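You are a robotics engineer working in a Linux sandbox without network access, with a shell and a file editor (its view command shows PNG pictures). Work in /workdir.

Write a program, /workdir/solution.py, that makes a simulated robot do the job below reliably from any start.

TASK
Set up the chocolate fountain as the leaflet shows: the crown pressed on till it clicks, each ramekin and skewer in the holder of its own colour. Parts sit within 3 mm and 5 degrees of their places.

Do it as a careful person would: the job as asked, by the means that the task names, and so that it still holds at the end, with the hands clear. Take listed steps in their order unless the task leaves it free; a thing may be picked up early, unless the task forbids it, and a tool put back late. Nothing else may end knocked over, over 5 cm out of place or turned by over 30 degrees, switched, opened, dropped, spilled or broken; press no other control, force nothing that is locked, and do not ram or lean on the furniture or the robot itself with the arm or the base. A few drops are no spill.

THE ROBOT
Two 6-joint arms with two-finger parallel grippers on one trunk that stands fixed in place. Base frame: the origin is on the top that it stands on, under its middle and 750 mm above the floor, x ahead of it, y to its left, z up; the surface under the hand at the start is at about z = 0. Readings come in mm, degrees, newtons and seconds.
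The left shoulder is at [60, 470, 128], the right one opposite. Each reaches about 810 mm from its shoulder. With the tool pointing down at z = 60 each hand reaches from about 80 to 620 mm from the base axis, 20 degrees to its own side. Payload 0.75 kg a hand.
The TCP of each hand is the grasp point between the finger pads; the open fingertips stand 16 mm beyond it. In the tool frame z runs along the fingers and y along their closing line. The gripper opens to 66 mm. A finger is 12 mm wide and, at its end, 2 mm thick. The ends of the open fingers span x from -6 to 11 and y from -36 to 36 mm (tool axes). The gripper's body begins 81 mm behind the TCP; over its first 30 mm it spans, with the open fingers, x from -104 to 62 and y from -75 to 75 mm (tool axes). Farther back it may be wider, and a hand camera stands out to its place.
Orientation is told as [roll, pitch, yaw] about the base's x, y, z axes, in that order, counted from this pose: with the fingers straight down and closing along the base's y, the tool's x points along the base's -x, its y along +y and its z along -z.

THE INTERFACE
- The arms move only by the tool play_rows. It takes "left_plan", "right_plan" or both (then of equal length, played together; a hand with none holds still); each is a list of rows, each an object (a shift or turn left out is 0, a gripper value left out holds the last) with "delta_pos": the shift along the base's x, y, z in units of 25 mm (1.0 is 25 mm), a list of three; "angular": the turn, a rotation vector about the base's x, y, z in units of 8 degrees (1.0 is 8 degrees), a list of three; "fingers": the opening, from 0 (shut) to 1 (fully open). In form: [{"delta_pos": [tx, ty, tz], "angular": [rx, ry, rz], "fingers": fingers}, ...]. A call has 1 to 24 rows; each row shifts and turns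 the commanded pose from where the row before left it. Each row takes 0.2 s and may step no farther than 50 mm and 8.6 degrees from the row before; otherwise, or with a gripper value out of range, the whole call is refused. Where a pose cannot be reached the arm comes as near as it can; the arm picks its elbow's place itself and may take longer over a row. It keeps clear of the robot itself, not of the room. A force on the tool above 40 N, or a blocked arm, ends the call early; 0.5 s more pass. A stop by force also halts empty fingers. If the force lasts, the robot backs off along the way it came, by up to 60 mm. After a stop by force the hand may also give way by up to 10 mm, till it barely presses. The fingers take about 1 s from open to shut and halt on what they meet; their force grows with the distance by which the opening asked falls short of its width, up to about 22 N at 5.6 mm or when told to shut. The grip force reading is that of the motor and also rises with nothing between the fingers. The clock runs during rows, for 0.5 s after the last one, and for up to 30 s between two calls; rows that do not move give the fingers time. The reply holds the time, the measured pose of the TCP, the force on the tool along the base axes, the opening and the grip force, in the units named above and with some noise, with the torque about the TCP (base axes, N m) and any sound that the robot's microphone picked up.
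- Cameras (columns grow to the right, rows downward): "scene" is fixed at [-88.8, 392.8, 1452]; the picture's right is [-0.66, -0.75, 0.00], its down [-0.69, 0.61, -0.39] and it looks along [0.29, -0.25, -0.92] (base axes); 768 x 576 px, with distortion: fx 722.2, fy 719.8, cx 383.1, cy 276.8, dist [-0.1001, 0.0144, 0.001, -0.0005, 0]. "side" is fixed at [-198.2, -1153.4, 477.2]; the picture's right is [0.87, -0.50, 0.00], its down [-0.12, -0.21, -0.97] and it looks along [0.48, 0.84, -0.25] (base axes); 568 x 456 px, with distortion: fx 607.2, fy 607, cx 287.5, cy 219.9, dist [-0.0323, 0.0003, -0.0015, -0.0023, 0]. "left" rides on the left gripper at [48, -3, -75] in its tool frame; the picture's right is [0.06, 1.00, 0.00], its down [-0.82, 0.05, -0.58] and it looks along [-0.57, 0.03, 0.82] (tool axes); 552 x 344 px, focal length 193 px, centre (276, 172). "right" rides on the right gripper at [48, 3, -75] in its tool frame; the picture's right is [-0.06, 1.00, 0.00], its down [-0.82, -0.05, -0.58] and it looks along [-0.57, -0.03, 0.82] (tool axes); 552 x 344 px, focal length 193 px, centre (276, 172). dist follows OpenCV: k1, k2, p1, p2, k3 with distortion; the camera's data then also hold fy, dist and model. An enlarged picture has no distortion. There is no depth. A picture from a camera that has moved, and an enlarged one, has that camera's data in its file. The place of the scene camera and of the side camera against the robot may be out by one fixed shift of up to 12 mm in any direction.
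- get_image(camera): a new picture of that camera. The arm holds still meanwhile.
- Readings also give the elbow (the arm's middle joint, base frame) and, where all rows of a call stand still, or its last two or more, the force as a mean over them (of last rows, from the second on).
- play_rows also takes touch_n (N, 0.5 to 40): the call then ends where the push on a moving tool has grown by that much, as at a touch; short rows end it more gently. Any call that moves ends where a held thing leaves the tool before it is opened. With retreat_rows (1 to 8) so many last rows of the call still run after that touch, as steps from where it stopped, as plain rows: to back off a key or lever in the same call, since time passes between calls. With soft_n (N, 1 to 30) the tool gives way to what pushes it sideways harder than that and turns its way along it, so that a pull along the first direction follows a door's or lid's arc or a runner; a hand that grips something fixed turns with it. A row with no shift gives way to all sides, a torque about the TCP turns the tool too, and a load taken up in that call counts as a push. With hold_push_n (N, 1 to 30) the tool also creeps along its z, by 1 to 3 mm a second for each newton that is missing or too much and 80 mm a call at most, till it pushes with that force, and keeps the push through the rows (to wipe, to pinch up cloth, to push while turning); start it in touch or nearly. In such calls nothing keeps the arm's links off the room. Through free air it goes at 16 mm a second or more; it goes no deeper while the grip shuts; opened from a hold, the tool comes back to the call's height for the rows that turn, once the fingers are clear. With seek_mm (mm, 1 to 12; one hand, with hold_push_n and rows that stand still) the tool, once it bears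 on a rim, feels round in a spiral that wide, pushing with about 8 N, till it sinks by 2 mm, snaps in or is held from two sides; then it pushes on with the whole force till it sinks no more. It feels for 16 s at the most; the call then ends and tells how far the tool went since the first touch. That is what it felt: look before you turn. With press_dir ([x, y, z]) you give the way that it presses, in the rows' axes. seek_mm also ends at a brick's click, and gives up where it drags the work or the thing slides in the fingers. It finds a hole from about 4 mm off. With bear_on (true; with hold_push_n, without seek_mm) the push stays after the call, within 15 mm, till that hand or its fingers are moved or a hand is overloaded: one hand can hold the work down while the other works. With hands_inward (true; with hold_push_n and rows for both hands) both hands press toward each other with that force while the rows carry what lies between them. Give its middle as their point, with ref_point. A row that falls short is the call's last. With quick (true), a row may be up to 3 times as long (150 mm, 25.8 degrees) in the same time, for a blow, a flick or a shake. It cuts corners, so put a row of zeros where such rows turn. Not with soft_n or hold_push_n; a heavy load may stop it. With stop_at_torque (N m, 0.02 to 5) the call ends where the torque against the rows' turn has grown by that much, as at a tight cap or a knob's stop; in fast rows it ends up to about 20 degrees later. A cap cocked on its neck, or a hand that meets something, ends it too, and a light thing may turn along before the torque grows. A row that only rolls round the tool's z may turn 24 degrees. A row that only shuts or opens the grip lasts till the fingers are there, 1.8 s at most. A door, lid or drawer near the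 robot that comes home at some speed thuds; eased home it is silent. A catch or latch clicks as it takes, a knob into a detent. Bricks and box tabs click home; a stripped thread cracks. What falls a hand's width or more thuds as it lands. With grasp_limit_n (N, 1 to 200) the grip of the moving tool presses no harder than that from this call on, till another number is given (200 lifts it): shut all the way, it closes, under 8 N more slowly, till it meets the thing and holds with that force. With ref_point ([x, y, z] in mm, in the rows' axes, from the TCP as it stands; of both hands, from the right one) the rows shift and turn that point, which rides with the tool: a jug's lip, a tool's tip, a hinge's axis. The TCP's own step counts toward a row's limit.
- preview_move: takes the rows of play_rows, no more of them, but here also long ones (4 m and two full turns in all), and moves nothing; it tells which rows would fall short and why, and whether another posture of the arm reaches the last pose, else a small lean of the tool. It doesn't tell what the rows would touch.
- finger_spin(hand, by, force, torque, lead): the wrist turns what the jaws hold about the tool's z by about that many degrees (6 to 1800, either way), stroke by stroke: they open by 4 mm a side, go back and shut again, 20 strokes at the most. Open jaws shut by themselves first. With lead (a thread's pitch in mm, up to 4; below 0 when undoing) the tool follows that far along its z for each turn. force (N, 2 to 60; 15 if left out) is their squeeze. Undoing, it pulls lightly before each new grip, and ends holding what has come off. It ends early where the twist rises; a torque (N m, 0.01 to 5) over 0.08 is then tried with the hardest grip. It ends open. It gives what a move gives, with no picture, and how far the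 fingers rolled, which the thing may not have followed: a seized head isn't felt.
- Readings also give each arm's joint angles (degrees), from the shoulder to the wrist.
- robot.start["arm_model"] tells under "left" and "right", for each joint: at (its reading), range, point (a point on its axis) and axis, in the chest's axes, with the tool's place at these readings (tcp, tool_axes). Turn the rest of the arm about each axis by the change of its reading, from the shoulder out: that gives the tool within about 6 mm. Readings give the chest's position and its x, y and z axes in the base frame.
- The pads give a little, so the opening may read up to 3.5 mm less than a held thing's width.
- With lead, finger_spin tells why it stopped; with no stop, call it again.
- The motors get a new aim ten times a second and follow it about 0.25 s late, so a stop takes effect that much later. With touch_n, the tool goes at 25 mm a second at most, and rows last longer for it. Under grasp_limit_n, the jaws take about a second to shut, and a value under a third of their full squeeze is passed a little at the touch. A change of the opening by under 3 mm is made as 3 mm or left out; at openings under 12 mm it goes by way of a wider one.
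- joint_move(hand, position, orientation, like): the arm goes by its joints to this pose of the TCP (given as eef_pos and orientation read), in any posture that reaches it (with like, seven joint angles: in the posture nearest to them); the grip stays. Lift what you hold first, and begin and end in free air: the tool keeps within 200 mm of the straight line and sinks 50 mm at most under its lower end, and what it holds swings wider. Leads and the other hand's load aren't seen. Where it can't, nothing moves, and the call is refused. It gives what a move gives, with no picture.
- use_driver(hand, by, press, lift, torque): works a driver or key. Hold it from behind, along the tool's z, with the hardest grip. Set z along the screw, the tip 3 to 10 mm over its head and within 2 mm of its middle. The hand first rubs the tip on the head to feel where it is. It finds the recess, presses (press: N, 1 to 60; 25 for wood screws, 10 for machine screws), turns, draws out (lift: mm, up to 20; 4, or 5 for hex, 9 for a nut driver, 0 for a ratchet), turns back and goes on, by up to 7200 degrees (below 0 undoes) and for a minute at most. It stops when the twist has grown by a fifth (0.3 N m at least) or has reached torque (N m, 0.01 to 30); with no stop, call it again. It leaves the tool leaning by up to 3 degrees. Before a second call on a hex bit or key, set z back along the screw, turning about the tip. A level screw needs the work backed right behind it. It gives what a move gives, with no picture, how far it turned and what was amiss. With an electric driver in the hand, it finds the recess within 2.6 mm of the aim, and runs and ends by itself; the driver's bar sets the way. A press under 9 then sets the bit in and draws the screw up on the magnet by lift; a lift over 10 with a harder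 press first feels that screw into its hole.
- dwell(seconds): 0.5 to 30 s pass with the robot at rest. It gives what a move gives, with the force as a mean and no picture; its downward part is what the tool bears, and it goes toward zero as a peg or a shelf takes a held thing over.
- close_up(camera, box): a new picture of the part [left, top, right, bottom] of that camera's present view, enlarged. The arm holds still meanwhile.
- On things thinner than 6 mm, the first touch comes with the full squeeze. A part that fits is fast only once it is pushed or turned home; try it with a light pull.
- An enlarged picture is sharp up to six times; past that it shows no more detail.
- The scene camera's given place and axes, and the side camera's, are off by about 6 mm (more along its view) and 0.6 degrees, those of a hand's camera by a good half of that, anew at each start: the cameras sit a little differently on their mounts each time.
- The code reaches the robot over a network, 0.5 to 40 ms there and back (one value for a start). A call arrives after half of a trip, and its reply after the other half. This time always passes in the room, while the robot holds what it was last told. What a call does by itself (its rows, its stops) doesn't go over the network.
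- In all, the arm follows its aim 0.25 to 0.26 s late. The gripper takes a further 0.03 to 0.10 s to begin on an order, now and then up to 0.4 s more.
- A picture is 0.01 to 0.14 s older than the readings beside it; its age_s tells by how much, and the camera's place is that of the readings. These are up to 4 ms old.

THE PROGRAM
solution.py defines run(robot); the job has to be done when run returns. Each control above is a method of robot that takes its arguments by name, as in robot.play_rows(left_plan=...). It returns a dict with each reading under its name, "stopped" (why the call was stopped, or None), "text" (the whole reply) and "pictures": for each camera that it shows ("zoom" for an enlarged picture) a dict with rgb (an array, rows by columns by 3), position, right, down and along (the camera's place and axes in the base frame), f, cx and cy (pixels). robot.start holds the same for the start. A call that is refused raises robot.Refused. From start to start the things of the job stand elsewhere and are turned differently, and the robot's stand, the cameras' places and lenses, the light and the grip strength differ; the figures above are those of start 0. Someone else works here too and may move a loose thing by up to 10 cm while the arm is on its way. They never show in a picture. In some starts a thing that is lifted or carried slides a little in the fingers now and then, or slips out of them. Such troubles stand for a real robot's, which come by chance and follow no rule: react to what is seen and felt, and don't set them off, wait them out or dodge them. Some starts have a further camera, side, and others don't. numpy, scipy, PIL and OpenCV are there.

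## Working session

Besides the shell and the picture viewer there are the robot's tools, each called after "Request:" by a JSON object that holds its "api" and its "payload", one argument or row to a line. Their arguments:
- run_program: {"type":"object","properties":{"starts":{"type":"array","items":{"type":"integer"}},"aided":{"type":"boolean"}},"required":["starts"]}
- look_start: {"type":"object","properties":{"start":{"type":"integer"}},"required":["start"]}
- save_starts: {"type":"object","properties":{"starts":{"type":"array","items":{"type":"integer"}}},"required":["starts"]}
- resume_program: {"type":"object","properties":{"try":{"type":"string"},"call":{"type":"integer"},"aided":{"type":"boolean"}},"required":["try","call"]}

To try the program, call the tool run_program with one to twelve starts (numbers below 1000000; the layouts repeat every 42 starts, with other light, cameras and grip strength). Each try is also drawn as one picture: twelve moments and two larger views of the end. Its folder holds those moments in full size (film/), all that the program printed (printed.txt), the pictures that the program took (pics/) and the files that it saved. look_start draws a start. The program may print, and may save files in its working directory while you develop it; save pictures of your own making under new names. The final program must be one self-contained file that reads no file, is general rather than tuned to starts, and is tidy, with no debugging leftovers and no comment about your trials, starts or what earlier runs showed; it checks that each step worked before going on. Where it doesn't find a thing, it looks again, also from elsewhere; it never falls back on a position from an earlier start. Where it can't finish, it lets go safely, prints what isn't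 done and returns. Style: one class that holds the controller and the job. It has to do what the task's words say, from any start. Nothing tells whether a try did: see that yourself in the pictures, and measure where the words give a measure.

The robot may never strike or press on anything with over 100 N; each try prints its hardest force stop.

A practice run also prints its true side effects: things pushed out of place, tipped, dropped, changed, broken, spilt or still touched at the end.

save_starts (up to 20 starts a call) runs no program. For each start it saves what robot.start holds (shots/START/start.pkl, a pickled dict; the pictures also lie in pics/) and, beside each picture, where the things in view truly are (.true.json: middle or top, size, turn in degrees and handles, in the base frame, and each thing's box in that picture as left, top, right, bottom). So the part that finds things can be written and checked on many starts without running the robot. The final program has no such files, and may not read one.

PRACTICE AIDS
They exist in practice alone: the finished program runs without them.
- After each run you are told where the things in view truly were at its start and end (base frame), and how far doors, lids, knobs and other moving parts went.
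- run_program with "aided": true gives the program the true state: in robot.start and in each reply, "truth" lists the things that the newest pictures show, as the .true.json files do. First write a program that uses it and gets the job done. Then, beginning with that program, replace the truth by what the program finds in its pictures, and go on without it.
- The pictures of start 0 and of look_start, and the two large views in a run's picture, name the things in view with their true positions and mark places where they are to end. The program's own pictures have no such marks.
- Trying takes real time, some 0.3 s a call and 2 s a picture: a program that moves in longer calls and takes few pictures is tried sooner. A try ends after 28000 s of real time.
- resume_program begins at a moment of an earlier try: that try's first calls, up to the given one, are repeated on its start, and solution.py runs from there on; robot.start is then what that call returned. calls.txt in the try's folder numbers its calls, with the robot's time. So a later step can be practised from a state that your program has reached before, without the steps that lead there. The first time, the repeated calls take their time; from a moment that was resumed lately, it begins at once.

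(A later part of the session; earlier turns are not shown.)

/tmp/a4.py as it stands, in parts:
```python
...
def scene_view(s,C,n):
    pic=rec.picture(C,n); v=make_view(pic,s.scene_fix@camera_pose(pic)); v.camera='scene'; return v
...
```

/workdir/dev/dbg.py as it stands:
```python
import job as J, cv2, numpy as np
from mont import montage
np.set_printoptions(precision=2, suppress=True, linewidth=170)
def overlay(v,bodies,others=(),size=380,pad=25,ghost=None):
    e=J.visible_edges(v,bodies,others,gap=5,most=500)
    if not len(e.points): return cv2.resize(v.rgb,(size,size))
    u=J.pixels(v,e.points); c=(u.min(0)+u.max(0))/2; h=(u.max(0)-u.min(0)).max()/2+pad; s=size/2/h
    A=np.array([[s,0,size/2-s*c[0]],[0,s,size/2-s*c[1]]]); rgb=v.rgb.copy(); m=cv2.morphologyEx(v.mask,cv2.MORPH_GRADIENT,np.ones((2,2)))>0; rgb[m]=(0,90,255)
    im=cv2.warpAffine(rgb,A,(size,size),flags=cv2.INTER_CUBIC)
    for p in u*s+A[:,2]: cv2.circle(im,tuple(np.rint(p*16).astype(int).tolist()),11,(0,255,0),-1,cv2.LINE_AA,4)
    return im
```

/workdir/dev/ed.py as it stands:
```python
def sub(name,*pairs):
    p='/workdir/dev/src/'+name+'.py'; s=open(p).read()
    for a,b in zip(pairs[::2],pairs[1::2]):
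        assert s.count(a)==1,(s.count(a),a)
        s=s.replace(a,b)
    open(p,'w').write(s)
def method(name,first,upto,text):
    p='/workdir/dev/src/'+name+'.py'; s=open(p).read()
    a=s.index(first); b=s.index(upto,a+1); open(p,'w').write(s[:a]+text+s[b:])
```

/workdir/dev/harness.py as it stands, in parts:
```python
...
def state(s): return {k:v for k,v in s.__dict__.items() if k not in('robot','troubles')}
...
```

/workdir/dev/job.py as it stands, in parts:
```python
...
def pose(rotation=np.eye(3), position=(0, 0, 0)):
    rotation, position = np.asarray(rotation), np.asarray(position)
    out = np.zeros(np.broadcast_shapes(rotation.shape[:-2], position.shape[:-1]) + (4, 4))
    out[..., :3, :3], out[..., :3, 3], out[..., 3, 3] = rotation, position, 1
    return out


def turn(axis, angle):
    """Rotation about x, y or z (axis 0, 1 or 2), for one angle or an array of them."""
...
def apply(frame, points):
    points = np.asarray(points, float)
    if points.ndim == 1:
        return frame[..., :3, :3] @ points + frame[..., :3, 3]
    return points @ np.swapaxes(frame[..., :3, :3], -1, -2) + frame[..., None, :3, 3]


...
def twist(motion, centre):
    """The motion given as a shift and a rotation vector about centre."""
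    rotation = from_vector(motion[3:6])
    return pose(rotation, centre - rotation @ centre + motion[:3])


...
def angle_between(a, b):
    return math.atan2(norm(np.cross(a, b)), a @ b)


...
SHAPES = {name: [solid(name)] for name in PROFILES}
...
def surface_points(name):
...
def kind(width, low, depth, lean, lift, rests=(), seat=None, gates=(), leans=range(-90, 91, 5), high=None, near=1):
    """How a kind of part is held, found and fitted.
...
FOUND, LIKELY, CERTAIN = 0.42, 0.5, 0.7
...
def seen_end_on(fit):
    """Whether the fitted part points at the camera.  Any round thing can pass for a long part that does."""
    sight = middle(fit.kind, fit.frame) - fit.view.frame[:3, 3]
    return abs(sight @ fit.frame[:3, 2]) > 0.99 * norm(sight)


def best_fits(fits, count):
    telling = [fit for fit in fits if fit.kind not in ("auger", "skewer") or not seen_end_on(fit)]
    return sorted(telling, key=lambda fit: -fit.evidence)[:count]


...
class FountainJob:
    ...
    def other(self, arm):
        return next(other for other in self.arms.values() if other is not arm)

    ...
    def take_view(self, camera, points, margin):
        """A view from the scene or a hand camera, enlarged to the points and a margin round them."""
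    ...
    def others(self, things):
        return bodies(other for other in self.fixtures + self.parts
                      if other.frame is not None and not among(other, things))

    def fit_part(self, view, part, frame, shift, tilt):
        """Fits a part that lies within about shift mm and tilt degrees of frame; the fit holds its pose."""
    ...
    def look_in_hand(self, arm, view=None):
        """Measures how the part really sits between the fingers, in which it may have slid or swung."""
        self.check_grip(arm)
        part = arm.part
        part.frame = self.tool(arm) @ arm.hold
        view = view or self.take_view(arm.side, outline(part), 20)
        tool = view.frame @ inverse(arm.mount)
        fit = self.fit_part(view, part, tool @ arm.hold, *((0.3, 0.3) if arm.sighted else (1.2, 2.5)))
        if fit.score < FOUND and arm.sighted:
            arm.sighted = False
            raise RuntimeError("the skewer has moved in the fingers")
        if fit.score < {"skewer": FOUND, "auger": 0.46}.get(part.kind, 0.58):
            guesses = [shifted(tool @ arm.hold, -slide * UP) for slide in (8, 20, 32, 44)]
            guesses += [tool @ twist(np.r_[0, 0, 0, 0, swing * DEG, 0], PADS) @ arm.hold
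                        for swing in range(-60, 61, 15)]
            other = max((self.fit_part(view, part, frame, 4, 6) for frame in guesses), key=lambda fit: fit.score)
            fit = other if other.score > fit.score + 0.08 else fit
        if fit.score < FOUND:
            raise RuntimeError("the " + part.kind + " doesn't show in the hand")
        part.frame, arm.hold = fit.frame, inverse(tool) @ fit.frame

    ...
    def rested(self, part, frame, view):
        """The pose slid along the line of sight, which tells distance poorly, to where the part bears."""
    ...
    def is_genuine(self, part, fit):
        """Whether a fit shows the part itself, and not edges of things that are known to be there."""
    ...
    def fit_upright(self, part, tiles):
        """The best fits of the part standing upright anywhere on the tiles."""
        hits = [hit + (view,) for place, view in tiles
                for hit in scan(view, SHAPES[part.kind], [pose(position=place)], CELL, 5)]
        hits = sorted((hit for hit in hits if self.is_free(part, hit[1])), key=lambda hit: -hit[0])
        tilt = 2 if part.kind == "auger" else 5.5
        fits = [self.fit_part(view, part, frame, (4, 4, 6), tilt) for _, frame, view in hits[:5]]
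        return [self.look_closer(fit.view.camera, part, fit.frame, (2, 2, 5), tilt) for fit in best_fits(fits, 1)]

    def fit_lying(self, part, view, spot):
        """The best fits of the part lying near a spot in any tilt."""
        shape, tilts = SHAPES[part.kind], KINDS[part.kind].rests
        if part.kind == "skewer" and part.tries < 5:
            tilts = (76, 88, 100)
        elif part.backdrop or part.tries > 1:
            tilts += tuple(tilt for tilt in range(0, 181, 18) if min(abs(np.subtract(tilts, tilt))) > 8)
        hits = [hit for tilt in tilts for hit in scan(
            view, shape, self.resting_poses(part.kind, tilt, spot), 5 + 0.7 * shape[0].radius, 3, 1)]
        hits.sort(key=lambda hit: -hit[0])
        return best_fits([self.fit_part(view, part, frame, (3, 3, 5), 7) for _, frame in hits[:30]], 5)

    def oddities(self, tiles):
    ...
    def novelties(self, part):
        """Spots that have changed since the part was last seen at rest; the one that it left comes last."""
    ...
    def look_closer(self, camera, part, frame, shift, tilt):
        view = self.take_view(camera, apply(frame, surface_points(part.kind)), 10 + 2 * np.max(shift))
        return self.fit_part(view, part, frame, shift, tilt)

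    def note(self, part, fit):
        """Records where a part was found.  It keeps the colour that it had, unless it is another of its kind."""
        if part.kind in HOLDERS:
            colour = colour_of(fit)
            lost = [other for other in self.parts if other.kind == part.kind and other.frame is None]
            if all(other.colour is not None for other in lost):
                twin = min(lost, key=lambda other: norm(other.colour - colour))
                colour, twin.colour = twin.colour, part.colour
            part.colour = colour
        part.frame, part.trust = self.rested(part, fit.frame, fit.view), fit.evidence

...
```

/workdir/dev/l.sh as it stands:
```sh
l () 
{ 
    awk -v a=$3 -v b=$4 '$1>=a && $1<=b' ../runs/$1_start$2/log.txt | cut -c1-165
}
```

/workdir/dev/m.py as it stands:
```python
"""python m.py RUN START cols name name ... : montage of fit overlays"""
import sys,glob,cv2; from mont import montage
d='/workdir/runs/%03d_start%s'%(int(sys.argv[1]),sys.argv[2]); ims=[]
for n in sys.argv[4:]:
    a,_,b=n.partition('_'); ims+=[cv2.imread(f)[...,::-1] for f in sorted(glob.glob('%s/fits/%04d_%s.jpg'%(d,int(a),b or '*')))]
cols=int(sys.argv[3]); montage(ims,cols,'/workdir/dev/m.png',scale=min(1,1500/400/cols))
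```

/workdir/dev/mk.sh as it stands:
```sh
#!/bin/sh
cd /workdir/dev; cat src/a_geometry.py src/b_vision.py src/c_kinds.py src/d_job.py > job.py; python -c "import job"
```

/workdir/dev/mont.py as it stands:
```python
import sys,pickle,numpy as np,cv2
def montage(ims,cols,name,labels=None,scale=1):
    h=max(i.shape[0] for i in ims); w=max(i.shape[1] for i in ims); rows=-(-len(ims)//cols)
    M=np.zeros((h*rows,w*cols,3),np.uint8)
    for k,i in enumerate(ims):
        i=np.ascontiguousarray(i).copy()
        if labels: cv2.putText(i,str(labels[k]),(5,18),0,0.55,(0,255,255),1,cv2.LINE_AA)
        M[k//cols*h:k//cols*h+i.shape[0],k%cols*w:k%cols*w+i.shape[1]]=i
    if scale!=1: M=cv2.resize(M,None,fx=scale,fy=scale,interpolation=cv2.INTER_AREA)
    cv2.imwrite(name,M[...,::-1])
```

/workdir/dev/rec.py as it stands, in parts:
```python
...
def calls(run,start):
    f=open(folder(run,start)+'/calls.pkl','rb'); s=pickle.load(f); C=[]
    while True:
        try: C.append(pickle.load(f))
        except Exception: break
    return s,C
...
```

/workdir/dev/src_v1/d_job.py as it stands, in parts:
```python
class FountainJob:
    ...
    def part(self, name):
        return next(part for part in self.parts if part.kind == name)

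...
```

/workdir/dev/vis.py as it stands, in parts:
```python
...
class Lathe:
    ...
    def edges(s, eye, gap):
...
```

View /workdir/dev/m.png

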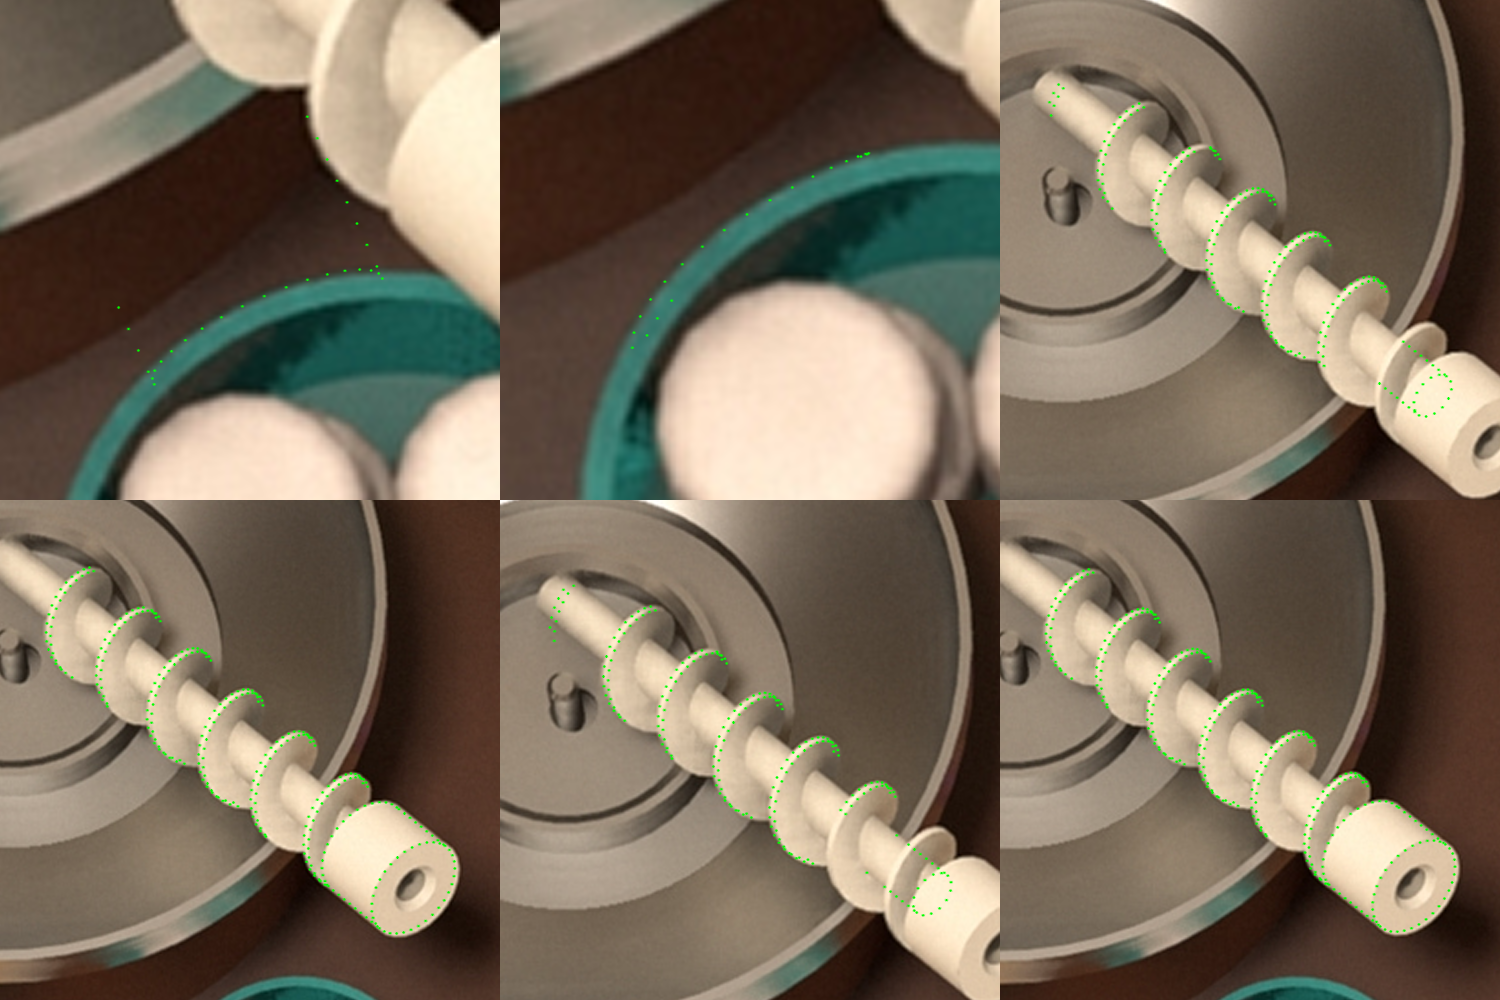

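```bash
cd /workdir/dev; grep -H 'note auger' ../runs/0[123]*/log.txt | awk '{split($0,a," t"); n=split(a[2],b," "); if (b[1]+0>20) print}' | cut -c1-150; cat > /tmp/a5.py <<'E'
import sys; sys.path.insert(0,'/workdir/dev'); sys.path.insert(0,'/tmp')
from a4 import *
ims=[]
for tag,n,spot in (('0202n',204,(322,12,26)),('0382n',383,None),('0405n',406,None)):
    s=rec.state(35,120,tag); _,C=rec.calls(35,120); part=next(p for p in s.parts if p.kind=='auger')
    spots=s.novelties(part)
    view=scene_view(s,C,n-(n==204)); t=time.time()
    fits=[f for f in s.fit_lying(part,view,spots[0]) if s.is_genuine(part,f)]
    f=fits[0]; out=[]; R=s.rested(part,f.frame,view)
    for flip in (0,1):
        for k in (-26,-17,-9,0,9,17,26):
            G=R@pose(turn(0,np.pi*flip),(0,0,142*flip+k))
            g=s.fit_part(view,part,G,3,4); out.append(g); print('   ',flip,k,'%.2f %.2f'%(g.score,g.evidence),len(g.edges.points),g.frame[:3,3].round(),round(angle_between(g.frame[:3,2],UP)/DEG), s.rested(part,g.frame,view)[:3,3].round())
    g=best_fits(out,1)[0]
    ims+=[dbg.overlay(view,[(SHAPES['auger'],x.frame)],s.others([part]),size=500) for x in (g,)]
montage(ims,3,'/workdir/dev/m.png')
E
python /tmp/a5.py
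```

```text
../runs/021_start17/log.txt: 292   note auger 0.76 [152.1 262.3  21.9] t88.9 slid -7.0 new 1.00
../runs/033_start109/log.txt: 203   note auger 0.86 ev 0.86 [441.9 438.4 149.9] t164.3 slid 2.0 
../runs/033_start109/log.txt: 210   note auger 0.82 ev 0.82 [441.8 438.4 149.9] t164.5 slid -2.0 
../runs/033_start109/log.txt: 217   note auger 0.81 ev 0.81 [441.8 438.2 150.4] t164.5 slid -1.0 
../runs/033_start109/log.txt: 224   note auger 0.84 ev 0.84 [441.8 438.4 150.1] t164.4 slid -2.0 
../runs/033_start109/log.txt: 231   note auger 0.83 ev 0.83 [441.8 438.3 150.4] t164.5 slid -1.0 
../runs/033_start109/log.txt: 238   note auger 0.85 ev 0.85 [441.8 438.4 150. ] t164.4 slid -2.0 
../runs/033_start109/log.txt: 245   note auger 0.84 ev 0.84 [441.7 438.5 149.5] t164.3 slid -2.0 
../runs/033_start109/log.txt: 252   note auger 0.82 ev 0.82 [441.8 438.2 150.3] t164.5 slid -1.0 
../runs/033_start109/log.txt: 259   note auger 0.85 ev 0.85 [441.8 438.5 149.6] t164.3 slid -3.0 
../runs/035_start120/log.txt: 204   note auger 0.65 ev 0.65 [362.9 101.9  99.4] t73.0 slid 35.0 new 1.00
../runs/035_start120/log.txt: 229   note auger 0.62 ev 0.62 [362.2  79.3  89.9] t65.4 slid 7.0 new 1.00
../runs/035_start120/log.txt: 367   note auger 0.63 ev 0.63 [362.6  79.9  89.9] t65.3 slid 4.0 new 1.00
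../runs/035_start120/log.txt: 385   note auger 0.61 ev 0.61 [372.9  97.6  90.3] t65.5 slid 23.0 new 1.00
../runs/035_start120/log.txt: 408   note auger 0.65 ev 0.65 [368.9  94.7  97.7] t66.0 slid 37.0 new 1.00Traceback (most recent call last):
  File "/tmp/a5.py", line 9, in <module>
    f=fits[0]; out=[]; R=s.rested(part,f.frame,view)
      ~~~~^^^
IndexError: list index out of range
```

View /workdir/dev/m.png

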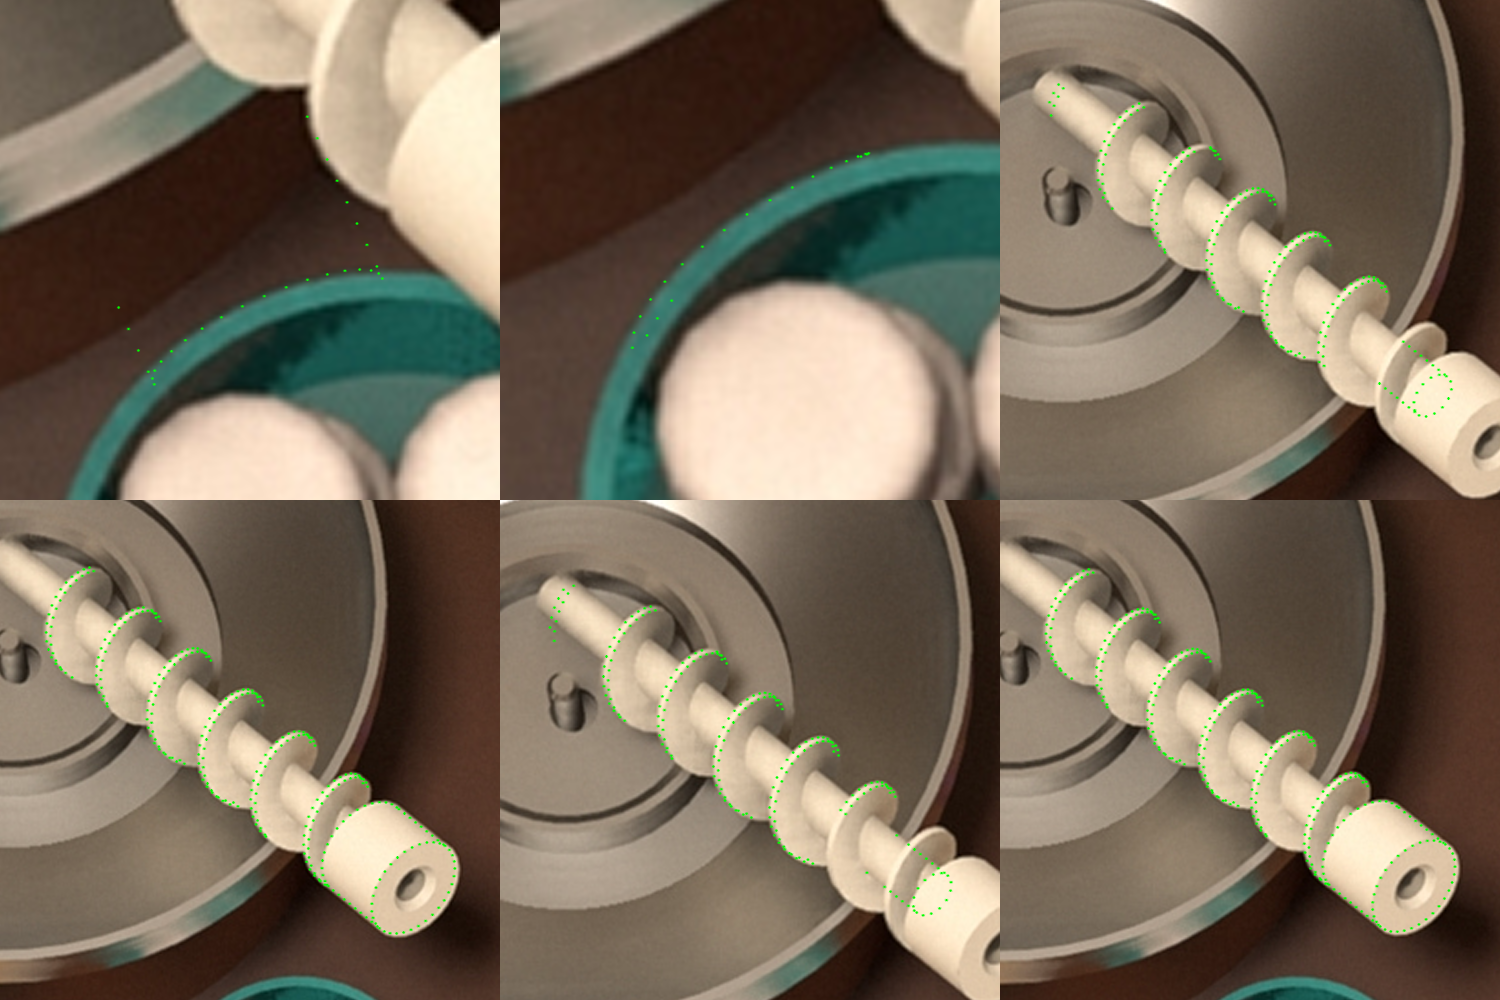

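```bash
cd /workdir/dev; sed -i 's/if s.is_genuine(part,f)\]/if len(f.edges.points)>100]/' /tmp/a5.py; python /tmp/a5.py
```

```text
    0 -26 0.50 0.50 252 [374. 113.  84.] 72 [372. 112.  91.]
    0 -17 0.56 0.56 257 [368. 103.  85.] 72 [363. 101.  99.]
    0 -9 0.57 0.57 268 [364.  99.  89.] 72 [363.  99.  93.]
    0 0 0.62 0.62 267 [358.  90.  91.] 72 [358.  90.  93.]
    0 9 0.64 0.64 268 [355.  87.  95.] 72 [355.  87.  96.]
    0 17 0.64 0.64 271 [353.  86.  98.] 72 [355.  87.  94.]
    0 26 0.63 0.63 268 [349.  81. 101.] 72 [353.  82.  90.]
    1 -26 0.48 0.48 252 [293.   7. 129.] 108 [292.   7. 133.]
    1 -17 0.55 0.55 263 [286.  -3. 131.] 108 [284.  -4. 136.]
    1 -9 0.58 0.58 265 [282.  -8. 134.] 108 [284.  -7. 129.]
    1 0 0.70 0.70 268 [274. -19. 136.] 108 [274. -19. 135.]
    1 9 0.72 0.72 266 [272. -20. 141.] 108 [275. -19. 134.]
    1 17 0.73 0.73 271 [271. -20. 145.] 109 [274. -19. 135.]
    1 26 0.74 0.74 271 [269. -21. 150.] 109 [275. -19. 135.]
    0 -26 0.51 0.51 231 [381. 105.  75.] 65 [375. 103.  91.]
    0 -17 0.51 0.51 241 [377. 100.  80.] 65 [374.  99.  88.]
    0 -9 0.52 0.52 258 [374.  96.  84.] 65 [370.  94.  95.]
    0 0 0.53 0.53 263 [370.  91.  88.] 65 [365.  89. 102.]
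    0 9 0.61 0.61 266 [362.  80.  91.] 65 [362.  80.  91.]
    0 17 0.62 0.62 266 [361.  79.  95.] 65 [363.  80.  90.]
    0 26 0.64 0.64 270 [355.  72.  99.] 65 [359.  73.  89.]
    1 -26 0.48 0.48 242 [306.   6. 138.] 115 [302.   4. 149.]
    1 -17 0.53 0.53 251 [299.  -6. 140.] 115 [295.  -7. 150.]
    1 -9 0.58 0.58 259 [295. -11. 143.] 115 [293. -11. 147.]
    1 0 0.62 0.62 260 [289. -19. 147.] 115 [287. -19. 153.]
    1 9 0.72 0.72 269 [285. -23. 152.] 115 [286. -23. 151.]
    1 17 0.72 0.72 266 [284. -23. 157.] 115 [286. -22. 151.]
    1 26 0.73 0.73 268 [282. -24. 162.] 116 [286. -22. 151.]
    0 -26 0.46 0.46 242 [379. 107.  83.] 65 [375. 105.  96.]
    0 -17 0.47 0.47 257 [376. 102.  87.] 64 [374. 102.  93.]
    0 -9 0.51 0.51 264 [371.  95.  90.] 65 [370.  95.  93.]
    0 0 0.53 0.53 271 [366.  88.  94.] 65 [365.  88.  97.]
    0 9 0.60 0.60 268 [361.  80.  97.] 65 [361.  81.  95.]
    0 17 0.61 0.61 270 [358.  78. 101.] 65 [362.  79.  90.]
    0 26 0.63 0.63 272 [353.  71. 105.] 65 [359.  73.  89.]
    1 -26 0.48 0.48 249 [304.   4. 144.] 116 [302.   3. 150.]
    1 -17 0.47 0.47 261 [300.   1. 149.] 116 [301.   1. 146.]
    1 -9 0.56 0.56 268 [293. -12. 150.] 115 [294. -11. 146.]
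    1 0 0.57 0.57 266 [291. -12. 156.] 115 [290. -13. 157.]
    1 9 0.72 0.72 271 [284. -24. 159.] 115 [287. -23. 151.]
    1 17 0.73 0.73 268 [282. -24. 163.] 116 [286. -23. 151.]
    1 26 0.73 0.73 270 [280. -25. 168.] 116 [286. -23. 152.]
```

```bash
cd /workdir/dev; cat > /tmp/e2.py <<'E'
import sys; sys.path.insert(0,'/workdir/dev')
from ed import *
sub('d_job','''        if fit.score < {"skewer": FOUND, "auger": 0.46}.get(part.kind, 0.58):
''','''        least, doubtful = {"skewer": (FOUND, FOUND), "auger": (0.36, 0.46)}.get(part.kind, (FOUND, 0.58))
        if fit.score < doubtful:
''','''            other = max((self.fit_part(view, part, frame, 4, 6) for frame in guesses), key=lambda fit: fit.score)
            fit = other if other.score > fit.score + 0.08 else fit
        if fit.score < FOUND:
''','''            others = telling(self.fit_part(view, part, frame, 4, 6) for frame in guesses)
            fit = max([fit] + others, key=lambda rival: rival.score + 0.08 * (rival is fit))
        if fit.score < least:
''','''        return [self.look_closer(fit.view.camera, part, fit.frame, (2, 2, 5), tilt) for fit in best_fits(fits, 1)]
''','''        return [self.look_closer(fit.view.camera, part, fit.frame, (2, 2, 5), tilt) for fit in telling(fits)[:1]]
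''','''        return best_fits([self.fit_part(view, part, frame, (3, 3, 5), 7) for _, frame in hits[:30]], 5)
''','''        return telling(self.fit_part(view, part, frame, (3, 3, 5), 7) for _, frame in hits[:30])[:5]
''','''    def note(self, part, fit):
        """Records where a part was found.  It keeps the colour that it had, unless it is another of its kind."""
''','''    def match_ends(self, part, fit):
        """The best fit of a lying auger, whose flights match as well when it is reversed or a turn or two off."""
        frame, centre = self.rested(part, fit.frame, fit.view), SHAPES["auger"][0].middle
        view = self.take_view(fit.view.camera, apply(frame, surface_points("auger")), 40)
        guesses = [frame @ twist(np.r_[0, 0, shift, flip, 0, 0], centre)
                   for flip in (0, np.pi) for shift in range(-26, 27, 13)]
        return max((self.fit_part(view, part, guess, 3, 4) for guess in guesses), key=lambda fit: fit.score)

    def note(self, part, fit):
        """Records where a part was found.  It keeps the colour that it had, unless it is another of its kind."""
        if part.kind == "auger" and fit.frame[2, 2] < 0.9:
            fit = self.match_ends(part, fit)
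''')
sub('c_kinds','''def best_fits(fits, count):
    telling = [fit for fit in fits if fit.kind not in ("auger", "skewer") or not seen_end_on(fit)]
    return sorted(telling, key=lambda fit: -fit.evidence)[:count]
''','''def telling(fits):
    """The fits that say something about their part, best first."""
    return sorted((fit for fit in fits if fit.kind not in ("auger", "skewer") or not seen_end_on(fit)),
                  key=lambda fit: -fit.evidence)
''')
E
python /tmp/e2.py && ./mk.sh; grep -n "def twist" -A6 job.py; . ./l.sh; l 035 120 182 184 | cut -c1-150; sed -n 180,190p ../runs/035_start120/calls.txt; l 035 119 135 175 | cut -c1-150
```

```text
68:def twist(motion, centre):
69-    """The motion given as a shift and a rotation vector about centre."""
70-    rotation = from_vector(motion[3:6])
71-    return pose(rotation, centre - rotation @ centre + motion[:3])
72-
73-
74-def norm(vectors):
 182   travel left [-55.  13.  69.   1.  78.  -3.] err [-2.9 -1.5  0.6]
 183    fit look_in_hand left auger 0.45 n208 [338.4  70.9 119.9] t0.5 moved [ 0.  -0.2  1.1] 0.4deg
 183    locate align plate score 0.49 n 428 [-0.4 -1.2 -0.2] [0.54 0.05 0.07] sd [0.16 0.17 0.26]
 183 TROUBLE RuntimeError('out of reach') < install place glide line
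 184   grip 0 -> 7.6
 184 INSTALL auger [410.  -11.9 172. ] t54.1 351s
180 271.4 s play_rows
181 271.5 s close_up
182 275.7 s play_rows
183 275.8 s close_up
184 280.1 s play_rows
185 280.1 s close_up
186 285.4 s play_rows
187 285.4 s close_up
188 286.6 s play_rows
189 286.7 s close_up
190 288.4 s play_rows
 135    fit look_in_hand right ramekin 0.67 n67 [ 222.9 -328.6   56.7] t90.3 moved [0.3 1.2 1.2] 0.9deg
 137   swing right [ 75.   1. 130.  40. -12. -59.] [ 75.   1. 130.  38. -12. -56.]
 138   travel right [ 82.  34. 101.  81. -60. -46.] err [-1.6  1.9 -0. ]
 139    fit look_in_hand right ramekin 0.54 n42 [296.2  26.1  51.8] t0.8 moved [0.5 0.7 0.6] 1.3deg
 139    locate align plate score 0.51 n 305 [-1.2 -0.1  1.1] [-0.1 -0.  -0.3] sd [0.22 0.12 0.08]
 141    fit look_in_hand right ramekin 0.19 n74 [295.6  29.   42.1] t2.7 moved [0.5 2.6 0.4] 2.5deg
 141    locate align plate score 0.63 n 102 [-0.5  0.7 -0.2] [-0.13  0.28 -0.05] sd [0.83 0.81 0.4 ]
 144   settle 3 [ 0.9  0.4 -0.4]
 145   push to -2 h -1.6 off [ 0.1 -0.6] F [-0.7, -10.5, 5.8]
 146   push to -3 h -2.0 off [ 0.1 -0.6] F [-0.7, -10.3, 4.5]
 150    locate align plate score 0.84 n 42 [ 1.4 -0.2  0.3] [-0.41  0.57 -0.32] sd [1.5  0.68 0.45]
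 150    fit look_at right ramekin 0.19 n24 [294.4  22.6  24.4] t2.0 moved [-0.4 -0.7  2.8] 2.1deg
 150    fit look_at right ramekin 0.57 n26 [293.8  14.   27.6] t3.9 moved [-3.1 -9.1  5.9] 4.0deg
 150 NOT SEATED ramekin [-3.  -9.7  3.6] t3.9
 150 INSTALL ramekin [293.8  14.   27.6] t3.9 290s
 152   swing right [ 22.  -9. 111.  39.  13. -15.] [ 22.  -9. 111.  41.  13. -17.]
 153   travel right [-50. -15.  85.   0. 100.   0.] err [4. 5. 2.]
 155 NOT SEATED ramekin [-3.  -9.7  3.6] t3.9
 155   plan ('left', 15, 0.3) 0.6s
 157   travel left [-65.  19.  89.   6.  55.  -9.] err [-0.3 -1.  -0. ]
 158    fit look_at left ramekin 0.20 n209 [290.4  17.1  28.1] t3.7 moved [-3.3  3.4  0.5] 0.9deg
 158    fit look_at left ramekin 0.85 n212 [311.9  42.1  31.4] t0.2 moved [19.4 27.7  3.9] 3.7deg
 159    fit review scene medium tier 0.00 n0 [308.4 235.9  11.8] t0.2 moved [0. 0. 0.] 0.0deg
 160   travel left [-60.  18.  89.   1.  58.  -2.] err [1.4 0.5 0.6]
 161    fit look_at left ramekin 0.86 n204 [312.1  42.4  31.4] t0.3 moved [0.2 0.4 0. ] 0.1deg
 162    fit review scene medium tier 0.00 n0 [308.4 235.9  11.8] t0.2 moved [0. 0. 0.] 0.0deg
 170   settle 6 [-1.7 -0.5  0.8]
 171   grip 0 -> 52.6
 173    fit look_in_hand left ramekin 0.88 n139 [318.7  45.1  52.6] t2.0 moved [ 5.   0.1 -0.1] 2.3deg
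 174   travel left [-64.  23.  87.   7.  56. -19.] err [ 3.3  1.1 -3.8]
 175    fit look_in_hand left ramekin 0.89 n110 [300.4  26.5  47.4] t0.4 moved [ 0. -0. -0.] 0.0deg
 175    locate align plate score 0.63 n 369 [ 0.3 -0.3  0.8] [-0.14  0.34 -0.15] sd [0.11 0.09 0.17]
```

```bash
cd /workdir/dev; python m.py 35 119 4 135 139 141 150 158_1; grep -c 'look_in_hand' ../runs/03*/log.txt | awk -F: '{s+=$2} END {print s}'; grep -H 'fit look_in_hand' ../runs/03[0-5]*/log.txt | awk '{for(i=1;i<=NF;i++) if ($i ~ /^n[0-9]+$/) {if ($(i-1)<0.42) print}}' | cut -c9-150
```

```text
2294
032_start105/log.txt: 239    fit look_in_hand left tower 0.32 n187 [ 388.5 -169.8   38. ] t3.8 moved [ 1.6 -1.5  0.5] 2.7deg
034_start116/log.txt: 116    fit look_in_hand right ramekin 0.40 n117 [ 170.6 -302.2   53.9] t89.4 moved [-1.3  0.3 -0.3] 1.5deg
035_start119/log.txt: 141    fit look_in_hand right ramekin 0.19 n74 [295.6  29.   42.1] t2.7 moved [0.5 2.6 0.4] 2.5deg
```

View /workdir/dev/m.png

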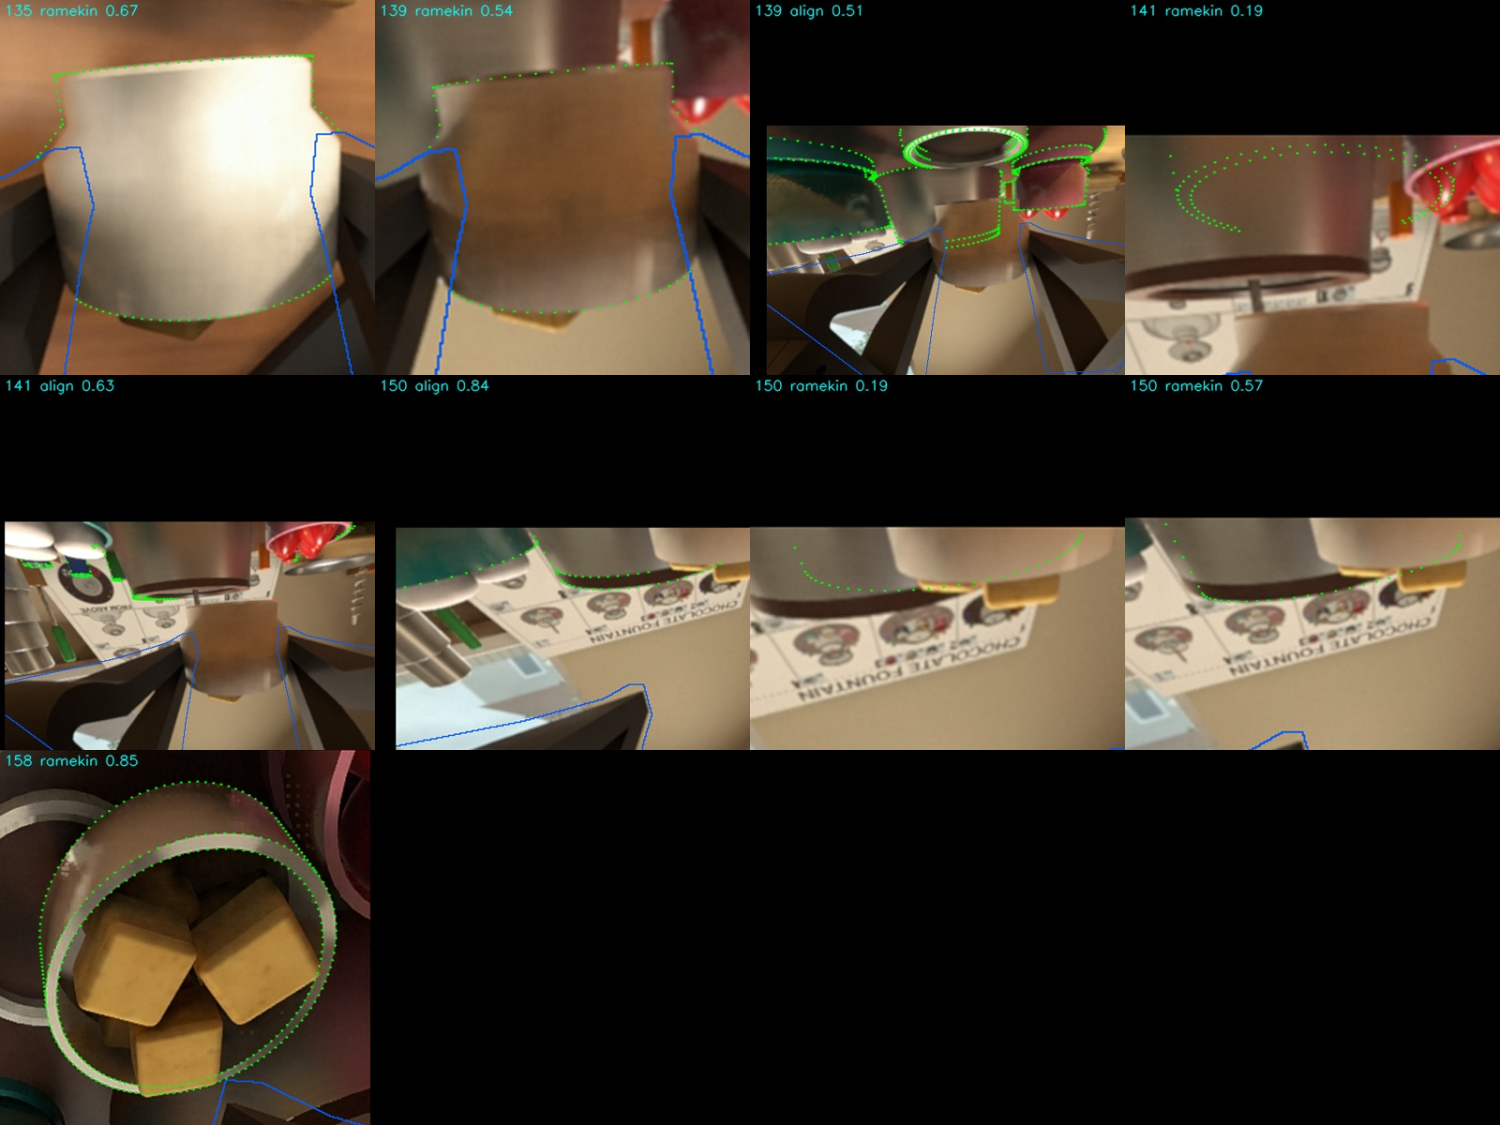

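```bash
cd /workdir/dev; grep -H 'fit look_in_hand' ../runs/02[0-9]*/log.txt ../runs/03[0-5]*/log.txt | grep -v 'skewer\|auger' | awk '{for(i=1;i<=NF;i++) if ($i ~ /^n[0-9]+$/) {if ($(i-1)<0.58) print}}' | cut -c9-150 | sed 's/log.txt//; s/fit look_in_hand//' > /tmp/doubt.txt; wc -l /tmp/doubt.txt; awk '{print $4,$5}' /tmp/doubt.txt | sed 's/ 0\..*//' | sort | uniq -c; tail -70 /tmp/doubt.txt
```

```text
45 /tmp/doubt.txt
      6 basin
     26 crown
      1 large tier
      8 ramekin
      4 tower
021_start14/: 324     right tower 0.28 n192 [ 409.4 -184.8   68.3] t1.2 moved [ 2.6  0.4 -0.2] 1.3deg
021_start19/: 125     right ramekin 0.56 n144 [ 316.8 -196.3   40.3] t0.2 moved [-0.8  0.   0.2] 0.0deg
022_start23/: 156     left basin 0.56 n462 [398.5  19.7 111.5] t1.3 moved [-0.3  0.2 -5.1] 0.8deg
022_start24/: 434     right crown 0.56 n226 [341.7  58.2 244.1] t0.3 moved [ 0.1  0.3 -0.2] 0.1deg
022_start24/: 439     right crown 0.57 n225 [342.2  57.  213.7] t0.5 moved [ 0.   0.1 -0. ] 0.1deg
022_start25/: 408     right crown 0.55 n225 [344.   72.2 243.7] t0.5 moved [-0.2 -0.1 -0.1] 0.2deg
022_start25/: 412     right crown 0.57 n226 [347.7  69.1 216.8] t0.5 moved [ 0.  -0.1  0. ] 0.1deg
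023_start30/: 580     right crown 0.54 n221 [358.6  66.3 242.2] t0.8 moved [ 0.1  0.2 -0.2] 0.1deg
023_start30/: 586     right crown 0.57 n224 [349.2  66.  216.1] t0.2 moved [ 0.1  0.  -0. ] 0.1deg
024_start50/: 146     right ramekin 0.56 n111 [241.8  71.7  50.7] t0.4 moved [-0.5 -0.4  1.2] 0.4deg
024_start50/: 148     right ramekin 0.55 n103 [242.5  72.9  42.1] t0.2 moved [-0.1  0.   0.3] 0.3deg
024_start50/: 357     right crown 0.53 n197 [348.   72.8 242.4] t0.2 moved [ 0.1  0.2 -0.1] 0.2deg
024_start50/: 361     right crown 0.56 n196 [349.   73.  214.8] t0.1 moved [ 0.   0.3 -0.1] 0.1deg
026_start64/: 338     right crown 0.53 n229 [351.3  71.2 241.7] t0.4 moved [-0.2 -0.1 -0. ] 0.1deg
026_start64/: 341     right crown 0.55 n227 [350.2  69.9 216.3] t0.3 moved [ 0.  -0.1  0. ] 0.1deg
026_start80/: 105     right ramekin 0.57 n130 [ 238.7 -304.1   43.9] t1.2 moved [-0.5  0.2  1.9] 1.1deg
028_start70/: 371     right crown 0.57 n203 [337.   70.7 244. ] t0.6 moved [-0.1  0.  -0.1] 0.1deg
028_start70/: 375     right crown 0.57 n204 [340.6  73.8 217.6] t0.4 moved [ 0.1 -0.   0. ] 0.1deg
028_start81/: 256     left tower 0.23 n191 [ 375.9 -106.4   36.2] t1.8 moved [ 0.5 -1.7 -1. ] 2.0deg
030_start92/: 168     left basin 0.57 n474 [344.8  71.3 116.9] t0.3 moved [ 0.  0. -0.] 0.0deg
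031_start98/: 342     right crown 0.54 n236 [392.3  21.4 245.2] t0.6 moved [-0.1 -0.1  0. ] 0.1deg
031_start98/: 346     right crown 0.56 n236 [397.5  17.2 214. ] t0.4 moved [ 0.2  0.3 -0.1] 0.1deg
031_start99/: 254     left large tier 0.53 n234 [215.  427.4  41.1] t7.0 moved [ 0.7  0.1 -0.5] 7.2deg
032_start102/:  86     right ramekin 0.56 n110 [110.4 128.9  51.5] t84.6 moved [ 0.6 -0.7  0.7] 5.1deg
032_start102/: 367     right crown 0.55 n215 [342.3  76.4 242.9] t1.1 moved [ 0.1  0.3 -0.1] 0.4deg
032_start102/: 371     right crown 0.57 n215 [342.1  73.  216.9] t0.5 moved [ 0. -0. -0.] 0.0deg
032_start104/: 214     left tower 0.56 n213 [343.6  66.9 245. ] t0.2 moved [ 0.  -0.1 -0.1] 0.2deg
032_start105/: 239     left tower 0.32 n187 [ 388.5 -169.8   38. ] t3.8 moved [ 1.6 -1.5  0.5] 2.7deg
033_start106/: 340     right crown 0.55 n248 [351.4  71.9 241.4] t0.4 moved [ 0.   0.2 -0.1] 0.1deg
033_start106/: 344     right crown 0.56 n250 [351.9  70.  215.4] t0.2 moved [-0.  0. -0.] 0.0deg
033_start110/: 364     right crown 0.53 n230 [364.7  40.  243.7] t0.7 moved [-0.1 -0.  -0. ] 0.1deg
033_start110/: 368     right crown 0.56 n229 [369.1  40.5 216.9] t0.4 moved [0. 0. 0.] 0.1deg
034_start112/: 373     right crown 0.55 n232 [338.2  69.6 243.8] t0.5 moved [-0.   0.  -0.1] 0.0deg
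034_start113/: 383     right crown 0.56 n223 [337.5  71.9 248. ] t0.1 moved [-0.1 -0.  -0.1] 0.2deg
034_start113/: 388     right crown 0.57 n221 [338.6  71.2 220.9] t0.3 moved [ 0. -0. -0.] 0.1deg
034_start116/: 116     right ramekin 0.40 n117 [ 170.6 -302.2   53.9] t89.4 moved [-1.3  0.3 -0.3] 1.5deg
035_start117/: 352     right crown 0.57 n211 [347.1  69.  242.9] t0.8 moved [ 0.1  0.1 -0.2] 0.1deg
035_start119/: 139     right ramekin 0.54 n42 [296.2  26.1  51.8] t0.8 moved [0.5 0.7 0.6] 1.3deg
035_start119/: 141     right ramekin 0.19 n74 [295.6  29.   42.1] t2.7 moved [0.5 2.6 0.4] 2.5deg
035_start119/: 397     right crown 0.56 n242 [403.6  23.1 242.6] t0.7 moved [-0.1 -0.  -0.1] 0.0deg
035_start120/: 155     left basin 0.56 n473 [399.9 308.3  40.4] t0.6 moved [-0.3 -0.3 -0.1] 0.1deg
035_start120/: 157     left basin 0.55 n475 [338.5  71.2 116.6] t0.2 moved [0.1 0.  0. ] 0.1deg
035_start120/: 161     left basin 0.55 n473 [341.3  71.9 101.6] t0.0 moved [-0.  0. -0.] 0.0deg
035_start120/: 163     left basin 0.55 n471 [341.2  72.4  88.3] t0.2 moved [-0. -0.  0.] 0.1deg
035_start122/: 360     right crown 0.57 n212 [346.8  68.3 242.3] t0.5 moved [ 0.  -0.  -0.3] 0.7deg
```

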